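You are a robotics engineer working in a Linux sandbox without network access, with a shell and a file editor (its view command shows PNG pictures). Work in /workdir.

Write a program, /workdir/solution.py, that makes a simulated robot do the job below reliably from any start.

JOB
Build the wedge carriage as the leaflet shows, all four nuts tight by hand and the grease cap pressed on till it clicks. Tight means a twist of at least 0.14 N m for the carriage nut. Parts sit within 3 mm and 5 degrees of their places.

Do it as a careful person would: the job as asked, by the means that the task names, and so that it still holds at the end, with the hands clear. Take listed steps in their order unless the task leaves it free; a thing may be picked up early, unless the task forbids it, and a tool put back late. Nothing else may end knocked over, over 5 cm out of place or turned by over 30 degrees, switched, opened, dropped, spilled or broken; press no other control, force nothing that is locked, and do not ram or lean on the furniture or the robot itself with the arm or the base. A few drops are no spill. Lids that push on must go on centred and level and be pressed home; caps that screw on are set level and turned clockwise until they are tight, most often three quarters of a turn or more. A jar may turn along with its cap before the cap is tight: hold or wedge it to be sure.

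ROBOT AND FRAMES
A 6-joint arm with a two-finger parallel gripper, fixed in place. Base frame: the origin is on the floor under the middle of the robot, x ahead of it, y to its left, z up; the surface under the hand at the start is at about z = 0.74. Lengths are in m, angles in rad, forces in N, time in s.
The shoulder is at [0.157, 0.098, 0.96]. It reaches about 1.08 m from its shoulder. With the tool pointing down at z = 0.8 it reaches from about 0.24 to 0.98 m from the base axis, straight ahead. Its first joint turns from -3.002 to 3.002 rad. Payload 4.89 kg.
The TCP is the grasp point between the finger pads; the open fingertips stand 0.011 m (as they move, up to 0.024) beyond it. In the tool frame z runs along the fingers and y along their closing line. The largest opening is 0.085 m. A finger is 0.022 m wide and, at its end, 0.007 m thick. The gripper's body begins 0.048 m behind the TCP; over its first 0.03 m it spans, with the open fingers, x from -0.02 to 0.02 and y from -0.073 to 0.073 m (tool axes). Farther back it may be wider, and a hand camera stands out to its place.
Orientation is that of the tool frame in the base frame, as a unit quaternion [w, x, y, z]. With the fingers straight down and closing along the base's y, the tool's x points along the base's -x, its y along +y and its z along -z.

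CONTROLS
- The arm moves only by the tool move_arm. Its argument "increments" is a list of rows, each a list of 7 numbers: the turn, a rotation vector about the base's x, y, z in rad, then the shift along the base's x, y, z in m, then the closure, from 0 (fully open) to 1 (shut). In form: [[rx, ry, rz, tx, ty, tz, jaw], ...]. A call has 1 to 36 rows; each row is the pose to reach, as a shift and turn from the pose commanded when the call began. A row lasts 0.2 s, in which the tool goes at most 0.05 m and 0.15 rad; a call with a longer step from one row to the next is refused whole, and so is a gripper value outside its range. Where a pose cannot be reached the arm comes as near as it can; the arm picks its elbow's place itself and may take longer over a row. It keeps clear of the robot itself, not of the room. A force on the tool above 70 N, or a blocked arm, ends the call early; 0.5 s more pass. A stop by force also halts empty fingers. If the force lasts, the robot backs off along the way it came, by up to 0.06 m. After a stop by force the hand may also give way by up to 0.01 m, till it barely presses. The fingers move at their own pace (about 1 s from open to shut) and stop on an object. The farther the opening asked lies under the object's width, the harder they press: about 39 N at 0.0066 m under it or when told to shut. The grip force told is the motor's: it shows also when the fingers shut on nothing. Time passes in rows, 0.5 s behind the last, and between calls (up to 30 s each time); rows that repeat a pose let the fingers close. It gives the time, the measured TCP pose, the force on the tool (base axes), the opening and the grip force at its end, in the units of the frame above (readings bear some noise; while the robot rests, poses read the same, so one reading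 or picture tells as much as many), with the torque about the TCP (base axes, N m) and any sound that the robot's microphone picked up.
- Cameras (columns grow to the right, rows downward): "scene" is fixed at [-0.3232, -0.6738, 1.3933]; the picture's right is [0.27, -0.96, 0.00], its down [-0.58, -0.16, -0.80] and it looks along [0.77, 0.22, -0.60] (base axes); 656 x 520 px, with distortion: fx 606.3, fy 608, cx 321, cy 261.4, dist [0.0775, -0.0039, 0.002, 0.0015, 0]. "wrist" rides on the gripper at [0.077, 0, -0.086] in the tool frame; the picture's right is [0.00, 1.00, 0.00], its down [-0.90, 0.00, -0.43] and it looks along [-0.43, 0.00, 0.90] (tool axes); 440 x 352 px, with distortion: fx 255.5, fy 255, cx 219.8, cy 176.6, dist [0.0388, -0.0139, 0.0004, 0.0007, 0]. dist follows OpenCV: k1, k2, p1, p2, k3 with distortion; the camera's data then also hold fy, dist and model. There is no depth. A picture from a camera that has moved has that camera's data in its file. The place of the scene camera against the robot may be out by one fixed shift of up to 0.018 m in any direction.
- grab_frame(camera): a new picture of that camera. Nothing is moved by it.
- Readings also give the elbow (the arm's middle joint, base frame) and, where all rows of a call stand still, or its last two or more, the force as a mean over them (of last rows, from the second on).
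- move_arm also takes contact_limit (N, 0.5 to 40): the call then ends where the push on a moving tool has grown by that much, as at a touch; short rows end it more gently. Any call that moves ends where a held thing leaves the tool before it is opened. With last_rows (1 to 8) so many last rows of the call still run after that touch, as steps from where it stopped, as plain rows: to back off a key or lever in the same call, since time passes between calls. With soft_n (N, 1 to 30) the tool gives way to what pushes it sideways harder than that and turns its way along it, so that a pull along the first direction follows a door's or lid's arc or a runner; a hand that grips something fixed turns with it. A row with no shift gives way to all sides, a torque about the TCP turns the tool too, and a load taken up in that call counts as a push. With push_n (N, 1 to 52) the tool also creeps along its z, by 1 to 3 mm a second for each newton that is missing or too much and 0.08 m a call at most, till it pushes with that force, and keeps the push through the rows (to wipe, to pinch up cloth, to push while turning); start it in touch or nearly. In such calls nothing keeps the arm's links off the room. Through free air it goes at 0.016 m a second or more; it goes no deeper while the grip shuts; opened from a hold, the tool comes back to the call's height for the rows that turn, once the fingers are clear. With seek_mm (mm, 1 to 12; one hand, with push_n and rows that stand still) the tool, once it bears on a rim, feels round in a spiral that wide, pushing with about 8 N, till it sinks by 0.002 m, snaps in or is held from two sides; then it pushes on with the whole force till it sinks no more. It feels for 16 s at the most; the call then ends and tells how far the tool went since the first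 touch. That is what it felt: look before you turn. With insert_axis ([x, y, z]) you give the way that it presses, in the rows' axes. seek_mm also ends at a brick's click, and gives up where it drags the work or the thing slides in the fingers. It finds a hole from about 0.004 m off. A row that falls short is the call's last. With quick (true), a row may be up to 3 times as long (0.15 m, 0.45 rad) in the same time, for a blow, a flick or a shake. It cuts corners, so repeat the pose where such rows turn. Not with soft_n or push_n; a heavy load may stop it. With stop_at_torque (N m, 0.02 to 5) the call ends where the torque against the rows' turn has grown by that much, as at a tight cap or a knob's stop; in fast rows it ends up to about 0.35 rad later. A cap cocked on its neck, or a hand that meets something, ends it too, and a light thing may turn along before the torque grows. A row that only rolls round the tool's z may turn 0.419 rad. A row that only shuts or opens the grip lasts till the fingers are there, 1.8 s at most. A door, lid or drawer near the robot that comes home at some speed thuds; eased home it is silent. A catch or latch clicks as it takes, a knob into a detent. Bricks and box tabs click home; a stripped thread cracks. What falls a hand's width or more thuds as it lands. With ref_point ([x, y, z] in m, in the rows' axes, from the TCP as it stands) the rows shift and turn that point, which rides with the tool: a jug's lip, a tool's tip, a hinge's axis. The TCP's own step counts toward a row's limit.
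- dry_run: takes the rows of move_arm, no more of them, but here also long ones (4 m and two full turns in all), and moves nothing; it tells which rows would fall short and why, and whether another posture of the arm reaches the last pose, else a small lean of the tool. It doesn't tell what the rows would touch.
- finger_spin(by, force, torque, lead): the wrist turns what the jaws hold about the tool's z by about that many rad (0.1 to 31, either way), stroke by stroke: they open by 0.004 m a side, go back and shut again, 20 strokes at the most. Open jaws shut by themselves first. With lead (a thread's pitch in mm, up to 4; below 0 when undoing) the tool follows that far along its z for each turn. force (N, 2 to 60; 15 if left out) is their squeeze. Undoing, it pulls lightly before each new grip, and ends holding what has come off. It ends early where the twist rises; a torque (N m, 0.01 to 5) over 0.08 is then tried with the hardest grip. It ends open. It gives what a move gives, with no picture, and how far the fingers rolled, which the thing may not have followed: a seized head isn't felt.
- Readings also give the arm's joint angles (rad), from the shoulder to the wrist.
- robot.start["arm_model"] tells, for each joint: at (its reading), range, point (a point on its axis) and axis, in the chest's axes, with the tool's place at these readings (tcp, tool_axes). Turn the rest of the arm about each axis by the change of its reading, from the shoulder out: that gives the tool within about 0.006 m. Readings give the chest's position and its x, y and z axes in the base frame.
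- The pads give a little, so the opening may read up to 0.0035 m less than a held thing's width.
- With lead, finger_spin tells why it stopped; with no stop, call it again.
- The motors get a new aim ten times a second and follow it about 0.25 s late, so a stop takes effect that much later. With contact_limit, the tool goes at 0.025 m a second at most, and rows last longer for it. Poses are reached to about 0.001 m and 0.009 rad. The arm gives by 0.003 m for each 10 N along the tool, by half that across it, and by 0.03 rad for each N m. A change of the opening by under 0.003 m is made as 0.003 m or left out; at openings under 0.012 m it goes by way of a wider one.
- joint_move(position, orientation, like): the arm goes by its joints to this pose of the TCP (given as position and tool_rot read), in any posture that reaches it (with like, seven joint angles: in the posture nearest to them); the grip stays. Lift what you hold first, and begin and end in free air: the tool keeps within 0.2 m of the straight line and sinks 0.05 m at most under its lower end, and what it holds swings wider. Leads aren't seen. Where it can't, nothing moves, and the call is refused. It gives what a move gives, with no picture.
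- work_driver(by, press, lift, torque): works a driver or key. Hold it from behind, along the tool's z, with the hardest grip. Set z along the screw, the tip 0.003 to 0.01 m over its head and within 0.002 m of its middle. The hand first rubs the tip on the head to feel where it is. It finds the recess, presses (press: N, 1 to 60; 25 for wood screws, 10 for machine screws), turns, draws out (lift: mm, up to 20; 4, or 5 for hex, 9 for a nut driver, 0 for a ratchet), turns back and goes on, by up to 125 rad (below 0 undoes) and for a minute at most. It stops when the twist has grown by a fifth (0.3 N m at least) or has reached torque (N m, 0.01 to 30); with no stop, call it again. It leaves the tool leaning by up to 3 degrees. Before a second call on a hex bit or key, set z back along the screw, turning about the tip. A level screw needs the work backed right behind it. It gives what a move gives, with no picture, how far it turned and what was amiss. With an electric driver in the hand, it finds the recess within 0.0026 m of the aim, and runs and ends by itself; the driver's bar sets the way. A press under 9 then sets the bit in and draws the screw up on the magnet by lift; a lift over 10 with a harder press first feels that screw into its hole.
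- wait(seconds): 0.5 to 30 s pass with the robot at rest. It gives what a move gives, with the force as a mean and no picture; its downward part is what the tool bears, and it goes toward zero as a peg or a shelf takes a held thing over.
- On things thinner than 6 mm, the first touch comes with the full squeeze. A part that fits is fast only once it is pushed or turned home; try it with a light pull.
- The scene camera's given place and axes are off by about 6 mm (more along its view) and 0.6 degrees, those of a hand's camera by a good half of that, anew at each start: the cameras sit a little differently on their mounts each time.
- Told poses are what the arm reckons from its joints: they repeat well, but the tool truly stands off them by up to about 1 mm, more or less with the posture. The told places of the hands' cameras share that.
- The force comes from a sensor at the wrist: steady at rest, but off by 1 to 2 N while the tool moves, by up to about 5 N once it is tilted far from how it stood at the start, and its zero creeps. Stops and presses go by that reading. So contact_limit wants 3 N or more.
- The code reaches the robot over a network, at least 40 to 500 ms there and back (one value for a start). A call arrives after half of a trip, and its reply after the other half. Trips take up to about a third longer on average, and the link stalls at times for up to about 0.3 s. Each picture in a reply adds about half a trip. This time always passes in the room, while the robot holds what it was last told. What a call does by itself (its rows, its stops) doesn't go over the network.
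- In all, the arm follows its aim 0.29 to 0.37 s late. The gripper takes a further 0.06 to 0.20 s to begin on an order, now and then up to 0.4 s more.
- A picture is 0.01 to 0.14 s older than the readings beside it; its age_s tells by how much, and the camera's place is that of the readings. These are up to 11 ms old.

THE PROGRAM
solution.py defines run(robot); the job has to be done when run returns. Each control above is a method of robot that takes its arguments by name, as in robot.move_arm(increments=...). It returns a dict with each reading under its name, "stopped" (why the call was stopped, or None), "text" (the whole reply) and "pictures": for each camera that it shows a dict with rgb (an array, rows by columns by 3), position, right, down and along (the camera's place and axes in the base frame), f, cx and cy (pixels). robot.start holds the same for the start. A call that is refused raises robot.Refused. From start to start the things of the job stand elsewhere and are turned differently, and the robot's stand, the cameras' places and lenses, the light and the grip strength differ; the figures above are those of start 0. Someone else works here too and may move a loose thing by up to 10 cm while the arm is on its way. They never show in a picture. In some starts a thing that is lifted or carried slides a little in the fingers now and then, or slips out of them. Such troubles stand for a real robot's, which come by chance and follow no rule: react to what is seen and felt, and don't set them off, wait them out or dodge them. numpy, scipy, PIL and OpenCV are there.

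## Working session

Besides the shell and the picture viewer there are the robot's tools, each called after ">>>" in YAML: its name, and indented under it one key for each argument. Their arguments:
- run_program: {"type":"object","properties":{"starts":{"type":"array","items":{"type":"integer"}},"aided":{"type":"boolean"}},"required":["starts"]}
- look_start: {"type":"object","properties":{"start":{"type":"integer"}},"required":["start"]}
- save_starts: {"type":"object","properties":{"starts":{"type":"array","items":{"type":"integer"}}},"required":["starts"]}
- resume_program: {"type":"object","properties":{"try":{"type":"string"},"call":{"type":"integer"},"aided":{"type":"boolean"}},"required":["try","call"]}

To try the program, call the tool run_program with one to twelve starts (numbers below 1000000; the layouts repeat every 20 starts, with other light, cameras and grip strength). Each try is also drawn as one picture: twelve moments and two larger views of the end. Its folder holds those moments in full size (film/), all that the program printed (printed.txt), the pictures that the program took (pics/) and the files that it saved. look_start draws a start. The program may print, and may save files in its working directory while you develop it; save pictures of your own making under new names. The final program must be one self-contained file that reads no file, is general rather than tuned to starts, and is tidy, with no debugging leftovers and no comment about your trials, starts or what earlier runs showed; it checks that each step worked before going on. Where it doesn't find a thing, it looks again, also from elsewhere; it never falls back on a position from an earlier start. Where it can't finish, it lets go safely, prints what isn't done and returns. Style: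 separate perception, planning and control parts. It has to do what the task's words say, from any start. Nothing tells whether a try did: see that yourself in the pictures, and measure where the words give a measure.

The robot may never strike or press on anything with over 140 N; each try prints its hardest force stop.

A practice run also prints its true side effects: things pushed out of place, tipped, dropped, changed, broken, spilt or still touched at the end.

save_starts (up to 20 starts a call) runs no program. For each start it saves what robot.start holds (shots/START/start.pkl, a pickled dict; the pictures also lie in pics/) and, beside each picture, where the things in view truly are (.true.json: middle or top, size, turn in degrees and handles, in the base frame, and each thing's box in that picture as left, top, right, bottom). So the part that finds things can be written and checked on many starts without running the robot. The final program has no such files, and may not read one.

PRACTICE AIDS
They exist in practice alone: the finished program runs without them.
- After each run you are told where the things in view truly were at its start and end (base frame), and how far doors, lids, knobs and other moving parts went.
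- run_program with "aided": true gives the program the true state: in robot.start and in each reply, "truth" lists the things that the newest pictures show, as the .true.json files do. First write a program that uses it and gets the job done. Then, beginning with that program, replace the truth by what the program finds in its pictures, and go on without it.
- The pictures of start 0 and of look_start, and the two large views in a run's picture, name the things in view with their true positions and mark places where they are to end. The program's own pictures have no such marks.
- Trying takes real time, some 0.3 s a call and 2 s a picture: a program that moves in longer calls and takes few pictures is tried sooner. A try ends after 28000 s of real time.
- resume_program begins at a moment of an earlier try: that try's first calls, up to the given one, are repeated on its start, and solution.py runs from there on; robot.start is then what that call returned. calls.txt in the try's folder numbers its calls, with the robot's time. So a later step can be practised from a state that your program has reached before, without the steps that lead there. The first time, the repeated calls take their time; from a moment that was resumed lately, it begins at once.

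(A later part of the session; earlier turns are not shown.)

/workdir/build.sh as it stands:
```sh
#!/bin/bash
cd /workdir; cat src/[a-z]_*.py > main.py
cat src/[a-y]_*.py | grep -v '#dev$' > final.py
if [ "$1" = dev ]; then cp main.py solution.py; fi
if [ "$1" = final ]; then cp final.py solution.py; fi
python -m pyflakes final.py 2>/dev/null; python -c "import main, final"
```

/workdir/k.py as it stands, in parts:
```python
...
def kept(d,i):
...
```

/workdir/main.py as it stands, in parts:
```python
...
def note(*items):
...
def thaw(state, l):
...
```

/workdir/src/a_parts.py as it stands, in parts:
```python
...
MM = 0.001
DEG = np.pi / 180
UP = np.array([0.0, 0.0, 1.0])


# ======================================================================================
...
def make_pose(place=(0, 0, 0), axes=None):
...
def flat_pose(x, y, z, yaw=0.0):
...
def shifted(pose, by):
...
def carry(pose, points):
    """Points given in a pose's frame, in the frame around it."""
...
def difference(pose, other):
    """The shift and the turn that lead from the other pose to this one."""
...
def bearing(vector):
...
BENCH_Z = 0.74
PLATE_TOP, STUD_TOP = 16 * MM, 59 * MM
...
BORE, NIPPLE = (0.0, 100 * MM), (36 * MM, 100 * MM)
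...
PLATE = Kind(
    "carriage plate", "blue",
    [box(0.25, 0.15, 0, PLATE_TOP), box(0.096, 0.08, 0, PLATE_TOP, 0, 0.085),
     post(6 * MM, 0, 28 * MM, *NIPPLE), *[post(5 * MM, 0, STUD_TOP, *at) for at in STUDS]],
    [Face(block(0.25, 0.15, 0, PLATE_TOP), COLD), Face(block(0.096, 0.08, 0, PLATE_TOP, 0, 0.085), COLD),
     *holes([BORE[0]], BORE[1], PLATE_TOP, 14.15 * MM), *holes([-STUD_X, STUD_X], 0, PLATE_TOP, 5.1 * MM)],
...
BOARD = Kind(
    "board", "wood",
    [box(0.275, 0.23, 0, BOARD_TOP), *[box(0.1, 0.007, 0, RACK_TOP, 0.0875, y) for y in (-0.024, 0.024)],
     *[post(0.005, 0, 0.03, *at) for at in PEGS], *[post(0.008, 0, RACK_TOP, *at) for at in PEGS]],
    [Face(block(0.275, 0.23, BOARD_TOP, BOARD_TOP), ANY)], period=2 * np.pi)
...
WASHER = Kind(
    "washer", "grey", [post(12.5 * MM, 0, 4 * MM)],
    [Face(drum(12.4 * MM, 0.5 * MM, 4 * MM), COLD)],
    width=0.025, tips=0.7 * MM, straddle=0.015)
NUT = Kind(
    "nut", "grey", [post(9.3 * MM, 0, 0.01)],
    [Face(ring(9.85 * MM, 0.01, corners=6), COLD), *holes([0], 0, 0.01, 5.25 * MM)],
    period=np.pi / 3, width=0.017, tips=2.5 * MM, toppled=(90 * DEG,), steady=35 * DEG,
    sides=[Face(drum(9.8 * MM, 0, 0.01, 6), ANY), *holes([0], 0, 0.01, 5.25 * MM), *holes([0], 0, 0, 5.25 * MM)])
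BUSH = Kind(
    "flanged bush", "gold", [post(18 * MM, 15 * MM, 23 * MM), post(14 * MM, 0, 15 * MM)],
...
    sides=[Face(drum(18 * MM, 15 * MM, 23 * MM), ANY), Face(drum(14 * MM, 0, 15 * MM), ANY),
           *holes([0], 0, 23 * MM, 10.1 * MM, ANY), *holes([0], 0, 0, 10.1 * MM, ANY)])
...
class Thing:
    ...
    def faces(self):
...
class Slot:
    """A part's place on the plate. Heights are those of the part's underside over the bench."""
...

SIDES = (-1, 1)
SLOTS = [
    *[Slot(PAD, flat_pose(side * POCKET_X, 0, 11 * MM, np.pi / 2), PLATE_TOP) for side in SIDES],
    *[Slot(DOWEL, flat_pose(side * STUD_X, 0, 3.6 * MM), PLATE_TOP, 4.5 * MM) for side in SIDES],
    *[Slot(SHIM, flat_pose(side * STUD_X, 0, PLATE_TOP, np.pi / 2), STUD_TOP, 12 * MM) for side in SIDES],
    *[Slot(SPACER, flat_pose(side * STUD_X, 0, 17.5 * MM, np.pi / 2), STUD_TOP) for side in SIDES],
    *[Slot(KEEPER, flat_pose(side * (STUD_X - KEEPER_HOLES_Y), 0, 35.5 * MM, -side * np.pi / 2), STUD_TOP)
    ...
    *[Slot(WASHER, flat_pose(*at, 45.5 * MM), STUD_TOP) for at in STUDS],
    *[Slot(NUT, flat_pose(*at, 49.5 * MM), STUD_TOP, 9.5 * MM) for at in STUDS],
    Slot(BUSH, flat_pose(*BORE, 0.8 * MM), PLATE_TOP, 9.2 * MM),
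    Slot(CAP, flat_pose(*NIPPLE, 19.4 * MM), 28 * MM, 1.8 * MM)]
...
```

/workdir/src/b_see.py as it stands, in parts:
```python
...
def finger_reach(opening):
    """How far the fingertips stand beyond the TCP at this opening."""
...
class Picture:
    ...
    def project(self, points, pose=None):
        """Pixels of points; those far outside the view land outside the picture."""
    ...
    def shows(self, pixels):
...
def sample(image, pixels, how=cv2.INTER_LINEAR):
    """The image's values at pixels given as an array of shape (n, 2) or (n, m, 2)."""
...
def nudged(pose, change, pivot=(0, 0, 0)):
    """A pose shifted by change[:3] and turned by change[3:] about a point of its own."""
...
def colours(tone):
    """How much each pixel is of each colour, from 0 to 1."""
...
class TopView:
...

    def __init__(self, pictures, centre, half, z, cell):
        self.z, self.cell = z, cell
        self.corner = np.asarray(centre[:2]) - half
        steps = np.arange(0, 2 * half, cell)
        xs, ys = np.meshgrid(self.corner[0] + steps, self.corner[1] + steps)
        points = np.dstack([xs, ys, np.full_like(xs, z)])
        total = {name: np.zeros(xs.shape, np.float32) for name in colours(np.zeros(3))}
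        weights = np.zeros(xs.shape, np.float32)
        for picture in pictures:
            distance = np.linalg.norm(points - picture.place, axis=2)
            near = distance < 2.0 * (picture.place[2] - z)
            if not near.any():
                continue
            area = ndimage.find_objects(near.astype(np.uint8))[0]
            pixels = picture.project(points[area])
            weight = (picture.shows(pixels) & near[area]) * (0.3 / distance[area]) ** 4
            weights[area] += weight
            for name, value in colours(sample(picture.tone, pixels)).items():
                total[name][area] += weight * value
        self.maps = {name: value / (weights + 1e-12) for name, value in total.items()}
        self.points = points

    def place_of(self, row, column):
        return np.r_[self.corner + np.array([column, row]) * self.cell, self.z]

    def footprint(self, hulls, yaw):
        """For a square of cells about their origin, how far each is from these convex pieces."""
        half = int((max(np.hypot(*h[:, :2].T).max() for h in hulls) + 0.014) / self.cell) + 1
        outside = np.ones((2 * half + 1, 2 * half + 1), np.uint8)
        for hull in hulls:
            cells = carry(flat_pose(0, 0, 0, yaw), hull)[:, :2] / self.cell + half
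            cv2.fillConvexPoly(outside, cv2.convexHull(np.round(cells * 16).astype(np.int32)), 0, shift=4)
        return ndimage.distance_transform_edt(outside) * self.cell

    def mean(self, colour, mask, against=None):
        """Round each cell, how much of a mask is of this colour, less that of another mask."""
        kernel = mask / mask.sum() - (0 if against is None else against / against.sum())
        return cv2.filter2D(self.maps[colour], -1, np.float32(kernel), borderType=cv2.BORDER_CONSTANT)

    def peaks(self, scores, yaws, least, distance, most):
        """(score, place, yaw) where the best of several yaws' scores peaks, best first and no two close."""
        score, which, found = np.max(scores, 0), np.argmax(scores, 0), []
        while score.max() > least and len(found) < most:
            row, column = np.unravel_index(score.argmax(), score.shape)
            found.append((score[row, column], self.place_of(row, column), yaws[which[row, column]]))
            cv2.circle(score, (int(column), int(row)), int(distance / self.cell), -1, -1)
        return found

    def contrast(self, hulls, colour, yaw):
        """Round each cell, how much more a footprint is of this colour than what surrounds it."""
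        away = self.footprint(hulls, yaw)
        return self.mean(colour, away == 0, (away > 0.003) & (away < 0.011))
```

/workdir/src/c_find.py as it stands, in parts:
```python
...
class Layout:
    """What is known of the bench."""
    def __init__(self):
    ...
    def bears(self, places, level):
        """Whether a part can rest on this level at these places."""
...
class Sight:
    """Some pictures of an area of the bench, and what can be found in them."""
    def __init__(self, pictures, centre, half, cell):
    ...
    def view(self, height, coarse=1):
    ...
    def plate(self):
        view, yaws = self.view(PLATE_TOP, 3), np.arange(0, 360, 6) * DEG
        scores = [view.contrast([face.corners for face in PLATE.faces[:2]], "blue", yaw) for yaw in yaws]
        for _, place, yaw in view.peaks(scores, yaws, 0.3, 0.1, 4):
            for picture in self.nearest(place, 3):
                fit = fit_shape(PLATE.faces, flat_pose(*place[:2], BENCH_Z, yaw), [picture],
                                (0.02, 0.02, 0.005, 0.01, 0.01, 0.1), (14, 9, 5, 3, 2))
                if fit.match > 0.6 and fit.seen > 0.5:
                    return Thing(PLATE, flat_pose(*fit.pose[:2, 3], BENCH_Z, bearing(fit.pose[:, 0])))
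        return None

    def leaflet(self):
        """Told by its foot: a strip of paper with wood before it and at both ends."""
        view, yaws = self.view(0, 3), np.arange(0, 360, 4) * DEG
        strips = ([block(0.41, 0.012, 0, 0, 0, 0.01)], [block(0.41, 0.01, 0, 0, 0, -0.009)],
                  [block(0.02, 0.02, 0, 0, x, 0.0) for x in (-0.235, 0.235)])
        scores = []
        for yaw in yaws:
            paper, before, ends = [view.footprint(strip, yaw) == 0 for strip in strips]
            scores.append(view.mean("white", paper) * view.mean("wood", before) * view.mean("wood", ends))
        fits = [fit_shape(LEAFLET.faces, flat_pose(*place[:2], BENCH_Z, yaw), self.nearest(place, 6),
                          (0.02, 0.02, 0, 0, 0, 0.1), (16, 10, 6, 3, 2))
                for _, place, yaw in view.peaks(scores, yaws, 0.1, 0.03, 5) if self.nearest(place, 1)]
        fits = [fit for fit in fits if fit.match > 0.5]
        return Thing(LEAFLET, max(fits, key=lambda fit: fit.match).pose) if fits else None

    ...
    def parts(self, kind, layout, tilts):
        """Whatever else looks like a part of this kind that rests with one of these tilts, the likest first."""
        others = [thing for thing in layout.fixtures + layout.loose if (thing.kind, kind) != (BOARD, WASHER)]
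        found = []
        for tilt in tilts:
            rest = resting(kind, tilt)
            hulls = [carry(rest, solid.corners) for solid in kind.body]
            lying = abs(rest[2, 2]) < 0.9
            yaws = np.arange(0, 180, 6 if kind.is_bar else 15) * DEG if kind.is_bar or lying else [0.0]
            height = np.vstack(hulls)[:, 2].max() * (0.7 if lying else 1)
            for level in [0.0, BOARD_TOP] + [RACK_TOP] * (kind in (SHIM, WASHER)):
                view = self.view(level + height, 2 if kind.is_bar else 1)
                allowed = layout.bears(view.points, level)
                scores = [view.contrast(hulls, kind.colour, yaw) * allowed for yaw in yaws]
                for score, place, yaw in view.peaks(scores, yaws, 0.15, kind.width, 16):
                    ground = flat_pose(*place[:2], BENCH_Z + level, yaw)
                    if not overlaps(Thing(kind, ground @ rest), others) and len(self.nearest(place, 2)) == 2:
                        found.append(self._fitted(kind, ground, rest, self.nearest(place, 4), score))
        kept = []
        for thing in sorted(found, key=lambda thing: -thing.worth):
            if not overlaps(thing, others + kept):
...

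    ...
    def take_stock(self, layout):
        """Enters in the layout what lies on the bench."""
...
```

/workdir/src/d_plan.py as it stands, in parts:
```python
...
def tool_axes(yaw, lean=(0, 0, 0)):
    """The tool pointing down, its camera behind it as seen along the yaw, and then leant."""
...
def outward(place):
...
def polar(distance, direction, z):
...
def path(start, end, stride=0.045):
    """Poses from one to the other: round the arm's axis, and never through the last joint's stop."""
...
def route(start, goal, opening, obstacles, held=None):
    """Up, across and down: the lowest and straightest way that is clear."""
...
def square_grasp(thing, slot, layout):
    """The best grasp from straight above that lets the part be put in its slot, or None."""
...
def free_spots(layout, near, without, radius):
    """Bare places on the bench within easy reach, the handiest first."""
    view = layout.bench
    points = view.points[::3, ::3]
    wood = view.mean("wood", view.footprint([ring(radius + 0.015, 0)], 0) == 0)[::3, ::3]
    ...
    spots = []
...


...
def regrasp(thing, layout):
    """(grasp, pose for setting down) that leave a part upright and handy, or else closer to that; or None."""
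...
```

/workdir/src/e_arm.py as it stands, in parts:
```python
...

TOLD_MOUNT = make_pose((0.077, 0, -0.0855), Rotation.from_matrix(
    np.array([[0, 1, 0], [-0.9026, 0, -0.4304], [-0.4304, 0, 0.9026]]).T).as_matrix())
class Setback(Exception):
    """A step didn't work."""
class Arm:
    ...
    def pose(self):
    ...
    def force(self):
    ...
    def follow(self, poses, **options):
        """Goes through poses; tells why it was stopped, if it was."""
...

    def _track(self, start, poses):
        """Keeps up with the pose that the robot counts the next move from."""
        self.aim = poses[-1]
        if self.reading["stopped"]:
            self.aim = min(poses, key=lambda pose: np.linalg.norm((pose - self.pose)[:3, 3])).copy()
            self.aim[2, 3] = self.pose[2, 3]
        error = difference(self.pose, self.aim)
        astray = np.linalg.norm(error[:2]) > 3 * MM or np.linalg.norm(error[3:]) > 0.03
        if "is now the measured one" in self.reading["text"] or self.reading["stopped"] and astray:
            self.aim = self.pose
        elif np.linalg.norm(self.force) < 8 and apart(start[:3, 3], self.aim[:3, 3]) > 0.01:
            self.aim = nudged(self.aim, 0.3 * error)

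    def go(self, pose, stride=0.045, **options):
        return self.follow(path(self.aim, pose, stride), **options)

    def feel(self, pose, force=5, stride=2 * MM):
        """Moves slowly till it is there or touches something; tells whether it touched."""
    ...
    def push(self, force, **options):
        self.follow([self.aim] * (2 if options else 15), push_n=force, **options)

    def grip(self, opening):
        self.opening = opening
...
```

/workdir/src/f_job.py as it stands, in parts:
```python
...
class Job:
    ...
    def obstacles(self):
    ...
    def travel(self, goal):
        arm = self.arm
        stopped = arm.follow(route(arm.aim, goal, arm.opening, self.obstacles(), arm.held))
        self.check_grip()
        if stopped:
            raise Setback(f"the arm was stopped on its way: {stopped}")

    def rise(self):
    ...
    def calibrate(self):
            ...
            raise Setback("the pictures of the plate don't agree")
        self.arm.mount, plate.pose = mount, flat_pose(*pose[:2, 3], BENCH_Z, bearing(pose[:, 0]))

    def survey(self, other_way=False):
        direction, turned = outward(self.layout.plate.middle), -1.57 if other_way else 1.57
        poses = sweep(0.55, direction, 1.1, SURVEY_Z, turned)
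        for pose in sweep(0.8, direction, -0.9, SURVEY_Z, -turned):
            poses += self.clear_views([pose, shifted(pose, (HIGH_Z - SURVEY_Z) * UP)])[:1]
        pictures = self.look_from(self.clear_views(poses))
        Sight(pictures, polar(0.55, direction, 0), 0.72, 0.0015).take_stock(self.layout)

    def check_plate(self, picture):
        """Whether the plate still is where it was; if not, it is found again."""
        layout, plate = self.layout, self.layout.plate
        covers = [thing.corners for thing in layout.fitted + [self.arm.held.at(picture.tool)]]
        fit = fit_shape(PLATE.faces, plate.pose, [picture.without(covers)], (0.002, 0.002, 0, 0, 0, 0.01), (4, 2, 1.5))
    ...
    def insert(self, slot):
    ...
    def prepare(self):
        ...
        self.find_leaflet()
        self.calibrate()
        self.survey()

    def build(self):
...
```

```bash
cd /workdir && python - <<'E'
s=open('src/b_see.py').read()
a=s.index('    def __init__(self, pictures, centre, half, z, cell):'); b=s.index('    def footprint')
s=s[:a]+'''    def __init__(self, pictures, centre, half, z, cell):
        self.z, self.cell = z, cell
        self.corner, self.size = np.asarray(centre[:2]) - half, int(2 * half / cell)
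        total = {name: np.zeros((self.size, self.size), np.float32) for name in colours(np.zeros(3))}
        weights = np.zeros((self.size, self.size), np.float32)
        for picture in pictures:
            reach = 1.5 * (picture.place[2] - z)
            low, high = (np.clip((picture.place[:2] + side * reach - self.corner) / cell, 0, self.size).astype(int)
                         for side in SIDES)
            if (high - low).min() < 2:
                continue
            area = np.s_[low[1]:high[1], low[0]:high[0]]
            points = self.place_of(*np.mgrid[area])
            pixels, distance = picture.project(points), np.linalg.norm(points - picture.place, axis=2)
            weight = picture.shows(pixels) * (0.3 / distance) ** 4
            weights[area] += weight
            for name, value in colours(sample(picture.tone, pixels)).items():
                total[name][area] += weight * value
        self.maps = {name: np.float16(value / (weights + 1e-12)) for name, value in total.items()}

    def place_of(self, row, column):
        return np.stack([self.corner[0] + column * self.cell, self.corner[1] + row * self.cell, self.z + 0.0 * row], -1)

    def places(self, every=1):
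        return self.place_of(*np.mgrid[:self.size:every, :self.size:every])

'''+s[b:]
s=s.replace("return cv2.filter2D(self.maps[colour], -1,","return cv2.filter2D(np.float32(self.maps[colour]), -1,")
a=s.index('    def peaks'); b=s.index('    def contrast')
s=s[:a]+'''    def peaks(self, scores_for, yaws, least, distance, most):
        """(score, place, yaw) where the best of several yaws' scores peaks, best first and no two close."""
        best, best_yaw = np.zeros((2, self.size, self.size), np.float32)
        for yaw in yaws:
            scores = scores_for(yaw)
            best_yaw[scores > best] = yaw
            np.maximum(best, scores, out=best)
        found = []
        while best.max() > least and len(found) < most:
            row, column = np.unravel_index(best.argmax(), best.shape)
            found.append((float(best[row, column]), self.place_of(row, column), float(best_yaw[row, column])))
            cv2.circle(best, (int(column), int(row)), int(distance / self.cell), 0, -1)
        return found

'''+s[b:]
open('src/b_see.py','w').write(s)

s=open('src/c_find.py').read()
s=s.replace('''        view, yaws = self.view(PLATE_TOP, 3), np.arange(0, 360, 6) * DEG
        scores = [view.contrast([face.corners for face in PLATE.faces[:2]], "blue", yaw) for yaw in yaws]
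        for _, place, yaw in view.peaks(scores, yaws, 0.3, 0.1, 4):
''','''        view, hulls = self.view(PLATE_TOP, 3), [face.corners for face in PLATE.faces[:2]]
        scores = functools.partial(view.contrast, hulls, "blue")
        for _, place, yaw in view.peaks(scores, np.arange(0, 360, 6) * DEG, 0.3, 0.1, 4):
''')
s=s.replace('''        scores = []
        for yaw in yaws:
            paper, before, ends = [view.footprint(strip, yaw) == 0 for strip in strips]
            scores.append(view.mean("white", paper) * view.mean("wood", before) * view.mean("wood", ends))
''','''
        def scores(yaw):
            paper, before, ends = [view.footprint(strip, yaw) == 0 for strip in strips]
            return view.mean("white", paper) * view.mean("wood", before) * view.mean("wood", ends)

''')
s=s.replace('''                allowed = layout.bears(view.points, level)
                scores = [view.contrast(hulls, kind.colour, yaw) * allowed for yaw in yaws]
                for score, place, yaw in view.peaks(scores, yaws, 0.15, kind.width, 16):
''','''                allowed = cv2.resize(np.float32(layout.bears(view.places(3), level)), (view.size, view.size))
                peaks = view.peaks(lambda yaw: view.contrast(hulls, kind.colour, yaw) * allowed, yaws, 0.15, kind.width, 16)
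                for score, place, yaw in peaks:
''')
s=s.replace("if (thing.kind, kind) != (BOARD, WASHER)]","if (thing.kind, kind) != (BOARD, WASHER)]")
open('src/c_find.py','w').write(s)

s=open('src/d_plan.py').read()
s=s.replace("points = view.points[::3, ::3]","points = view.places(3)")
open('src/d_plan.py','w').write(s)

s=open('src/a_parts.py').read()
s=s.replace("SIDES = (-1, 1)\nSLOTS","SLOTS").replace("UP = np.array([0.0, 0.0, 1.0])\n","UP = np.array([0.0, 0.0, 1.0])\nSIDES = (-1, 1)\n")
s=s.replace("Slot(NUT, flat_pose(*at, 49.5 * MM), STUD_TOP, 9.5 * MM)","Slot(NUT, flat_pose(*at, 50.2 * MM), STUD_TOP, 8 * MM)")
s=s.replace("Slot(BUSH, flat_pose(*BORE, 0.8 * MM)","Slot(BUSH, flat_pose(*BORE, 0.5 * MM)")
open('src/a_parts.py','w').write(s)

s=open('src/e_arm.py').read()
a=s.index("    def _track"); b=s.index("    def go(")
s=s[:a]+'''    def _track(self, start, poses):
        """Keeps up with the pose that the robot counts the next move from."""
        self.aim = poses[-1]
        if self.reading["stopped"]:
            self.aim = min(poses, key=lambda pose: np.linalg.norm((pose - self.pose)[:3, 3])).copy()
            self.aim[2, 3] = self.pose[2, 3]
        error = difference(self.pose, self.aim)
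        if "is now the measured one" in self.reading["text"]:
            self.aim = self.pose
        elif np.linalg.norm(error[:3]) > 2.5 * MM or np.linalg.norm(error[3:]) > 0.03:
            self.aim = shifted(self.pose, -UP * self.force[2] / STIFFNESS * (self.force[2] > 3))
        elif np.linalg.norm(self.force) < 8 and np.linalg.norm((start - self.aim)[:3, 3]) > 0.02:
            self.aim = nudged(self.aim, 0.3 * error)

'''+s[b:]
s=s.replace('''        self.follow([self.aim] * (2 if options else 15), push_n=force, **options)
''','''        self.follow([self.aim] * (2 if options else 15), push_n=force, **options)
        self.aim = shifted(self.pose, -UP * self.force[2] / STIFFNESS)
''')
s=s.replace("TOLD_MOUNT = ","STIFFNESS = 2600        # N/m, along the tool\nTOLD_MOUNT = ",1)
open('src/e_arm.py','w').write(s)

s=open('src/f_job.py').read()
s=s.replace('''        stopped = arm.follow(route(arm.aim, goal, arm.opening, self.obstacles(), arm.held))
''','''        stopped = arm.follow(route(arm.aim, goal, arm.opening, self.obstacles(), arm.held))
        if not stopped and np.linalg.norm((arm.pose - goal)[:3, 3]) > 2.5 * MM:
            stopped = arm.go(goal)
''')
s=s.replace('''        self.arm.mount, plate.pose = mount, flat_pose(*pose[:2, 3], BENCH_Z, bearing(pose[:, 0]))
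''','''        self.arm.mount, plate.pose = mount, flat_pose(*pose[:2, 3], BENCH_Z, bearing(pose[:, 0]))

    def gauge(self):
        """Touches the plate, so that heights on it are known as the arm reads them."""
        arm, plate = self.arm, self.layout.plate
        tool = make_pose(carry(plate.pose, (0, 0, PLATE_TOP + finger_reach(0))), tool_axes(outward(plate.middle)))
        arm.opening = 0.0
        self.travel(shifted(tool, 0.06 * UP))
        if arm.feel(shifted(tool, 6 * MM * UP), 5, 5 * MM) or not arm.feel(shifted(tool, -4 * MM * UP)):
            raise Setback("the plate's top isn't at the height that the pictures show")
        plate.pose[2, 3] += (arm.pose - tool)[2, 3]
        note("gauged", plate.pose[2, 3])  #dev
        self.rise()
''')
s=s.replace("        self.calibrate()\n","        self.calibrate()\n        self.gauge()\n")
open('src/f_job.py','w').write(s)
E
./build.sh dev; cat > tmp/t10.py <<'E'
import sys,resource; sys.path.insert(0,'.')
from k import *
d='runs/016_start200'
P=[kept(d,i) for i in range(20,46)]
st=pickle.load(open(d+'/state0.pkl','rb')); st['bench']={}
lay=thaw(st,Layout()); t=time.time()
Sight(P,polar(0.55,outward(lay.plate.middle),0),0.72,0.0015).take_stock(lay)
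print(time.time()-t,resource.getrusage(0).ru_maxrss/1000)
t=time.time(); print(np.array(free_spots(lay,lay.plate.middle,None,0.07))[:,:2].T,time.time()-t)
for th in lay.loose:
    t=time.time(); g=square_grasp(th,[s for s in SLOTS if s.kind is th.kind][0],lay); t1=time.time(); r=regrasp(th,lay)
    print(th.kind.name,g and round(g.merit*1000,1),round(t1-t,1),r and (round(r[0].merit*1000,1),r[0].tool[2,2].round(2),r[1][2,2].round(2),r[1][:3,3]),round(time.time()-t1,1))
E
OMP_NUM_THREADS=1 python tmp/t10.py
```

```text
   brass shim 0.87(0.321,-0.695,0.763) 0.84(0.359,-0.734,0.763) 0.33(0.412,-0.680,0.763) 0.32(0.373,-0.642,0.763)
   keeper bar 0.94(0.652,-0.187,0.745) 0.94(0.784,-0.094,0.745) 0.24(0.831,-0.158,0.745) 0.21(0.688,-0.266,0.745)
   wear pad 0.97(0.686,-0.463,0.746) 0.89(0.905,-0.262,0.746) 0.30(1.066,-0.082,0.746)
   spacer bar 0.89(0.650,-0.300,0.749) 0.88(0.793,-0.291,0.749) 0.26(0.462,-0.304,0.763) 0.21(0.389,-0.463,0.763)
   washer 0.97(0.264,-0.600,0.764) 0.96(0.304,-0.560,0.764) 0.95(0.224,-0.639,0.764) 0.93(0.185,-0.679,0.764) 0.63(0.184,-0.677,0.756) 0.59(0.304,-0.561,0.756)
   flanged bush 0.82(0.353,-0.824,0.751) L0.44(0.325,-0.768,0.770) L0.41(0.397,-0.696,0.770)
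   nut 0.84(0.065,-0.645,0.745) 0.79(0.174,-0.520,0.745) 0.76(0.239,-0.449,0.745) 0.76(0.287,-0.440,0.745) 0.24(0.499,-0.257,0.759) L0.20(0.436,-0.514,0.762)
   grease cap 0.87(0.246,-0.719,0.760) 0.43(0.309,-0.774,0.760) L0.42(0.280,-0.745,0.760)
   dowel pin 0.91(0.160,-0.749,0.754) 0.83(0.457,-0.227,0.754) L0.43(0.505,-0.256,0.759) L0.42(0.492,-0.258,0.759)
20.5514554977417 394.336
[[ 0.0377  0.0512 -0.0028  0.5102  0.8747  0.8072  0.5372  0.5777]
 [-0.7727 -0.8132 -0.7592 -0.5972 -0.0032  0.0643 -0.1652 -0.5567]] 0.010821819305419922
brass shim 5.5 0.0 None 0.5
brass shim 5.5 0.0 None 0.5
keeper bar 4.7 0.0 (np.float64(5.7), np.float64(-1.0), np.float64(-1.0), array([ 0.6256, -0.1127,  0.7641])) 0.2
keeper bar 5.7 0.0 (np.float64(5.7), np.float64(-1.0), np.float64(-1.0), array([ 0.7742, -0.0578,  0.7641])) 0.1
wear pad 5.5 0.0 (np.float64(5.5), np.float64(-1.0), np.float64(-1.0), array([ 0.6755, -0.4511,  0.7647])) 0.1
wear pad 5.7 0.0 (np.float64(5.7), np.float64(-1.0), np.float64(-1.0), array([ 0.8787, -0.0032,  0.7647])) 0.1
spacer bar 5.9 0.0 (np.float64(5.9), np.float64(-1.0), np.float64(-1.0), array([ 0.7028, -0.3426,  0.7678])) 0.1
spacer bar 5.7 0.0 (np.float64(5.7), np.float64(-1.0), np.float64(-1.0), array([ 0.8109, -0.3288,  0.7678])) 0.1
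washer 5.9 0.0 None 6.6
washer 6.0 0.0 None 6.0
washer 6.0 0.0 None 6.5
washer 6.0 0.0 None 6.1
flanged bush 6.0 0.0 (np.float64(6.0), np.float64(-1.0), np.float64(-1.0), array([ 0.119 , -0.8172,  0.7769])) 0.6
nut 5.9 0.0 (np.float64(5.9), np.float64(-1.0), np.float64(-1.0), array([ 0.0238, -0.6587,  0.7662])) 0.9
nut 5.7 0.0 (np.float64(5.9), np.float64(-1.0), np.float64(-1.0), array([ 0.0781, -0.7282,  0.7661])) 0.8
nut 5.7 0.0 (np.float64(6.0), np.float64(-1.0), np.float64(-1.0), array([ 0.2946, -0.3752,  0.7661])) 0.9
nut 5.8 0.0 (np.float64(6.0), np.float64(-1.0), np.float64(-1.0), array([ 0.2808, -0.3887,  0.7661])) 1.2
grease cap 5.8 0.1 (np.float64(5.8), np.float64(-1.0), np.float64(-1.0), array([ 0.1187, -0.8132,  0.7658])) 0.4
dowel pin 6.0 0.0 (np.float64(6.0), np.float64(-1.0), np.float64(-1.0), array([ 0.1326, -0.7767,  0.7733])) 0.8
dowel pin 6.0 0.0 (np.float64(6.0), np.float64(-1.0), np.float64(-1.0), array([ 0.4993, -0.1683,  0.7733])) 0.8
```

```bash
cd /workdir && ls && cat build.sh && wc -l src/*.py && cat src/a_parts.py
```

```text
__pycache__
build.sh
dev.py
exp.py
final.py
k.py
main.py
meas.py
mont.py
n.sh
off.py
pics
res.py
resume.txt
runs
shots
solution.py
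src
start0
tmp
truth.pkl
x1.py
#!/bin/bash
cd /workdir; cat src/[a-z]_*.py > main.py
cat src/[a-y]_*.py | grep -v '#dev$' > final.py
if [ "$1" = dev ]; then cp main.py solution.py; fi
if [ "$1" = final ]; then cp final.py solution.py; fi
python -m pyflakes final.py 2>/dev/null; python -c "import main, final"
  310 src/a_parts.py
  323 src/b_see.py
  179 src/c_find.py
  381 src/d_plan.py
   98 src/e_arm.py
  409 src/f_job.py
   60 src/z_dev.py
 1760 total
"""Builds the wedge carriage: pads, dowels, shims, spacers, keepers, washers, nuts, bush, cap.

Sections: geometry, the parts, perception, planning, control, the job.
Lengths are in m and angles in rad. A pose is a 4 x 4 matrix; a part's frame has its origin in
the middle of its underside, z along its axis and x along its length.
"""
import copy
import functools
import itertools
from dataclasses import dataclass

import cv2
import numpy as np
from scipy import ndimage
from scipy.spatial.transform import Rotation

MM = 0.001
DEG = np.pi / 180
UP = np.array([0.0, 0.0, 1.0])
SIDES = (-1, 1)


# ======================================================================================
# Geometry
# ======================================================================================

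def turn(vector):
    return Rotation.from_rotvec(vector).as_matrix()


def turn_of(axes):
    return Rotation.from_matrix(axes).as_rotvec()


def make_pose(place=(0, 0, 0), axes=None):
    pose = np.eye(4)
    pose[:3, 3] = place
    if axes is not None:
        pose[:3, :3] = axes
    return pose


def flat_pose(x, y, z, yaw=0.0):
    return make_pose((x, y, z), turn(yaw * UP))


def shifted(pose, by):
    return make_pose(pose[:3, 3] + by, pose[:3, :3])


def carry(pose, points):
    """Points given in a pose's frame, in the frame around it."""
    return np.asarray(points) @ pose[:3, :3].T + pose[:3, 3]


def inverse(pose):
    return make_pose(-pose[:3, 3] @ pose[:3, :3], pose[:3, :3].T)


def difference(pose, other):
    """The shift and the turn that lead from the other pose to this one."""
    return np.r_[(pose - other)[:3, 3], turn_of(pose[:3, :3] @ other[:3, :3].T)]


def heading(yaw):
    return np.array([np.cos(yaw), np.sin(yaw), 0.0])


def bearing(vector):
    return float(np.arctan2(vector[1], vector[0]))


def wrap(angle, period=2 * np.pi):
    return (angle + period / 2) % period - period / 2


def apart(a, b):
    """The distance of two points, seen from above."""
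    return float(np.hypot(a[0] - b[0], a[1] - b[1]))


def ring(radius, z, x=0.0, y=0.0, corners=32):
    angles = np.arange(corners) * 2 * np.pi / corners
    return np.c_[x + radius * np.cos(angles), y + radius * np.sin(angles), np.full(corners, z)]


def drum(radius, low, high, corners=32):
    return np.vstack([ring(radius, z, corners=corners) for z in (low, high)])


def block(length, width, low, high, x=0.0, y=0.0):
    return np.array([(x + i * length / 2, y + j * width / 2, z)
                     for z in (low, high) for i, j in ((-1, -1), (1, -1), (1, 1), (-1, 1))])


@dataclass
class Solid:
    """A box or a cylinder about the origin of its pose."""
    pose: np.ndarray
    half: np.ndarray
    round: bool = False

    def at(self, pose):
        return Solid(pose @ self.pose, self.half, self.round)

    @property
    def corners(self):
        x, y, z = self.half
        return carry(self.pose, drum(x, -z, z, 16) if self.round else block(2 * x, 2 * y, -z, z))

    def distances(self, points):
        """How far points are from it; below zero inside."""
        local = abs((np.asarray(points) - self.pose[:3, 3]) @ self.pose[:3, :3])
        if self.round:
            local[..., 0] = np.hypot(local[..., 0], local[..., 1])
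            local[..., 1] = -1
        beyond = local - self.half
        return np.linalg.norm(np.maximum(beyond, 0), axis=-1) + np.minimum(beyond.max(-1), 0)


def box(length, width, low, high, x=0.0, y=0.0):
    return Solid(make_pose((x, y, (low + high) / 2)), np.array([length, width, high - low]) / 2)


def post(radius, low, high, x=0.0, y=0.0):
    return Solid(make_pose((x, y, (low + high) / 2)), np.array([radius, radius, (high - low) / 2]), True)


# ======================================================================================
# The parts
# ======================================================================================

# A pixel's tone is (warmth, redness, lightness), all against the wood's. A cue tells which
# way the tone changes from beside a face onto it.
COLD, GOLD, RED = (-1.0, 0.0, 0.0), (1.0, 0.0, 0.0), (0.0, 1.0, 0.0)
LIGHT, DARK, ANY = (0.0, 0.0, 1.0), (0.0, 0.0, -0.6), (0.0, 0.0, 0.0)


@dataclass
class Face:
    """A convex piece whose outline shows in a picture. A mark lies flat on another piece."""
    corners: np.ndarray
    cue: tuple
    mark: bool = False


@dataclass(eq=False)
class Kind:
    """A kind of thing. Upright steel mirrors the wood in its sides, so only its top is a face."""
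    name: str
    colour: str
    body: list
    faces: list
    period: float = 0.0     # the turn about z after which it looks the same; 0 if round
    width: float = 0.0      # across the fingers
    tips: float = 0.0       # how far over its underside the fingertips hold it
    straddle: float = 0.0   # the opening with which the fingertips press on its top
    toppled: tuple = ()     # the tilts at which it can rest other than upright
    sides: list = None      # its faces when it rests so
    steady: float = 0.0     # the tilt from which it still settles upright

    def corners(self):
        return np.vstack([solid.corners for solid in self.body])

    @property
    def height(self):
        return self.corners[:, 2].max()

    @property
    def is_bar(self):
        return self.body[0].half[0] > 0.04


def holes(xs, y, z, radius, cue=DARK):
    return [Face(ring(radius, z, x, y), cue, mark=True) for x in xs]


BENCH_Z = 0.74
PLATE_TOP, STUD_TOP = 16 * MM, 59 * MM
STUD_X, STUD_Y, POCKET_X = 108 * MM, 48 * MM, 72 * MM
STUDS = [(i * STUD_X, j * STUD_Y) for i in (-1, 1) for j in (-1, 1)]
BORE, NIPPLE = (0.0, 100 * MM), (36 * MM, 100 * MM)
KEEPER_HOLES_Y = 8 * MM
BOARD_TOP, RACK_TOP = 14 * MM, 22 * MM
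PEGS = [(-47.5 * MM, y * MM) for y in (-84, -28, 28, 84)]
RACKS = [(60.5 * MM, 0.0), (114.5 * MM, 0.0)]

PLATE = Kind(
    "carriage plate", "blue",
    [box(0.25, 0.15, 0, PLATE_TOP), box(0.096, 0.08, 0, PLATE_TOP, 0, 0.085),
     post(6 * MM, 0, 28 * MM, *NIPPLE), *[post(5 * MM, 0, STUD_TOP, *at) for at in STUDS]],
    [Face(block(0.25, 0.15, 0, PLATE_TOP), COLD), Face(block(0.096, 0.08, 0, PLATE_TOP, 0, 0.085), COLD),
     *holes([BORE[0]], BORE[1], PLATE_TOP, 14.15 * MM), *holes([-STUD_X, STUD_X], 0, PLATE_TOP, 5.1 * MM)],
    period=2 * np.pi)
BOARD = Kind(
    "board", "wood",
    [box(0.275, 0.23, 0, BOARD_TOP), *[box(0.1, 0.007, 0, RACK_TOP, 0.0875, y) for y in (-0.024, 0.024)],
     *[post(0.005, 0, 0.03, *at) for at in PEGS], *[post(0.008, 0, RACK_TOP, *at) for at in PEGS]],
    [Face(block(0.275, 0.23, BOARD_TOP, BOARD_TOP), ANY)], period=2 * np.pi)
SLOPE = make_pose((0, 0, 0.005), turn((60 * DEG, 0, 0)))
LEAFLET = Kind(
    "leaflet", "grey",
    [box(0.43, 0.31, -0.06, 0.004, 0, 0.15).at(SLOPE), box(0.43, 0.12, 0, 0.2, 0, 0.18)],
    [Face(carry(SLOPE, block(0.42, 0.297, 0, 0, 0, 0.1485)), COLD)], period=2 * np.pi)

PAD = Kind(
    "wear pad", "white", [box(0.11, 0.03, 0, 12.5 * MM)],
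    [Face(block(0.11, 0.03, 0, 12.3 * MM), LIGHT)],
    period=np.pi, width=0.03, tips=6.5 * MM)
DOWEL = Kind(
    "dowel pin", "grey", [post(5 * MM, 0, 28 * MM)],
    [Face(ring(4.7 * MM, 27.8 * MM), COLD)],
    width=0.01, tips=13 * MM, toppled=(90 * DEG,), sides=[Face(drum(5 * MM, 0.3 * MM, 27.7 * MM), ANY)], steady=5 * DEG)
SHIM = Kind(
    "brass shim", "gold", [box(0.14, 0.026, 0, 1.5 * MM)],
    [Face(block(0.14, 0.026, 0.5 * MM, 1.5 * MM), ANY), *holes([-STUD_Y, 0, STUD_Y], 0, 1.5 * MM, 5.5 * MM, ANY)],
    period=np.pi, width=0.026, tips=-3 * MM, straddle=0.025)
SPACER = Kind(
    "spacer bar", "grey", [box(0.14, 0.026, 0, 18 * MM)],
    [Face(block(0.14, 0.026, 17.8 * MM, 17.8 * MM), COLD), *holes([-STUD_Y, 0, STUD_Y], 0, 17.6 * MM, 5.35 * MM)],
    period=np.pi, width=0.026, tips=7.5 * MM)
KEEPER = Kind(
    "keeper bar", "red", [box(0.14, 0.042, 0, 0.01)],
    [Face(block(0.14, 0.042, 0, 0.01), RED), *holes([-STUD_Y, STUD_Y], KEEPER_HOLES_Y, 9.8 * MM, 5.5 * MM)],
    period=2 * np.pi, width=0.042, tips=2 * MM)
WASHER = Kind(
    "washer", "grey", [post(12.5 * MM, 0, 4 * MM)],
    [Face(drum(12.4 * MM, 0.5 * MM, 4 * MM), COLD)],
    width=0.025, tips=0.7 * MM, straddle=0.015)
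NUT = Kind(
    "nut", "grey", [post(9.3 * MM, 0, 0.01)],
    [Face(ring(9.85 * MM, 0.01, corners=6), COLD), *holes([0], 0, 0.01, 5.25 * MM)],
    period=np.pi / 3, width=0.017, tips=2.5 * MM, toppled=(90 * DEG,), steady=35 * DEG,
    sides=[Face(drum(9.8 * MM, 0, 0.01, 6), ANY), *holes([0], 0, 0.01, 5.25 * MM), *holes([0], 0, 0, 5.25 * MM)])
BUSH = Kind(
    "flanged bush", "gold", [post(18 * MM, 15 * MM, 23 * MM), post(14 * MM, 0, 15 * MM)],
    [Face(ring(17.8 * MM, 22.7 * MM), ANY), *holes([0], 0, 22.7 * MM, 10.1 * MM)],
    width=0.036, tips=13 * MM, straddle=0.021, toppled=(75 * DEG, np.pi), steady=25 * DEG,
    sides=[Face(drum(18 * MM, 15 * MM, 23 * MM), ANY), Face(drum(14 * MM, 0, 15 * MM), ANY),
           *holes([0], 0, 23 * MM, 10.1 * MM, ANY), *holes([0], 0, 0, 10.1 * MM, ANY)])
CAP = Kind(
    "grease cap", "gold", [post(6.5 * MM, 0, 13 * MM)],
    [Face(drum(6.5 * MM, 0, 12.7 * MM), GOLD)],
    width=0.013, tips=4 * MM, toppled=(90 * DEG, np.pi), steady=20 * DEG,
    sides=[Face(drum(6.5 * MM, 0, 12.7 * MM), GOLD), *holes([0], 0, 0, 3.5 * MM)])


@dataclass(eq=False)
class Thing:
    kind: Kind
    pose: np.ndarray
    worth: float = 1.0      # how much it looks like its kind

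    @property
    def middle(self):
        return carry(self.pose, (0, 0, self.kind.height / 2))

    @property
    def upright(self):
        return self.pose[2, 2] > 0.9

    @property
    def solids(self):
        return [solid.at(self.pose) for solid in self.kind.body]

    @property
    def corners(self):
        return carry(self.pose, self.kind.corners)

    def at(self, pose):
        return Thing(self.kind, pose @ self.pose, self.worth)

    @property
    def faces(self):
        return self.kind.faces if self.upright or not self.kind.sides else self.kind.sides


def resting(kind, tilt):
    """A part's pose when it rests with this tilt on the level z = 0, its middle over the origin."""
    axes = turn((0, tilt, 0)) @ turn(UP * (30 * DEG if tilt and kind is NUT else 0))
    corners = (kind.sides[0].corners if tilt and kind is NUT else kind.corners) @ axes.T
    return make_pose((-axes[0, 2] * kind.height / 2, 0, -corners[:, 2].min()), axes)


@dataclass(eq=False)
class Slot:
    """A part's place on the plate. Heights are those of the part's underside over the bench."""
    kind: Kind
    pose: np.ndarray
    mouth: float            # the height at which it begins to go in or on
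    short: float = 0.0      # the last bit, which it is dropped, pressed or screwed

    @property
    def seat(self):
        return self.pose[2, 3]


SLOTS = [
    *[Slot(PAD, flat_pose(side * POCKET_X, 0, 11 * MM, np.pi / 2), PLATE_TOP) for side in SIDES],
    *[Slot(DOWEL, flat_pose(side * STUD_X, 0, 3.6 * MM), PLATE_TOP, 4.5 * MM) for side in SIDES],
    *[Slot(SHIM, flat_pose(side * STUD_X, 0, PLATE_TOP, np.pi / 2), STUD_TOP, 12 * MM) for side in SIDES],
    *[Slot(SPACER, flat_pose(side * STUD_X, 0, 17.5 * MM, np.pi / 2), STUD_TOP) for side in SIDES],
    *[Slot(KEEPER, flat_pose(side * (STUD_X - KEEPER_HOLES_Y), 0, 35.5 * MM, -side * np.pi / 2), STUD_TOP)
      for side in SIDES],
    *[Slot(WASHER, flat_pose(*at, 45.5 * MM), STUD_TOP) for at in STUDS],
    *[Slot(NUT, flat_pose(*at, 50.2 * MM), STUD_TOP, 8 * MM) for at in STUDS],
    Slot(BUSH, flat_pose(*BORE, 0.5 * MM), PLATE_TOP, 9.2 * MM),
    Slot(CAP, flat_pose(*NIPPLE, 19.4 * MM), 28 * MM, 1.8 * MM)]
PUSH_FITS = (DOWEL, BUSH, CAP)
```

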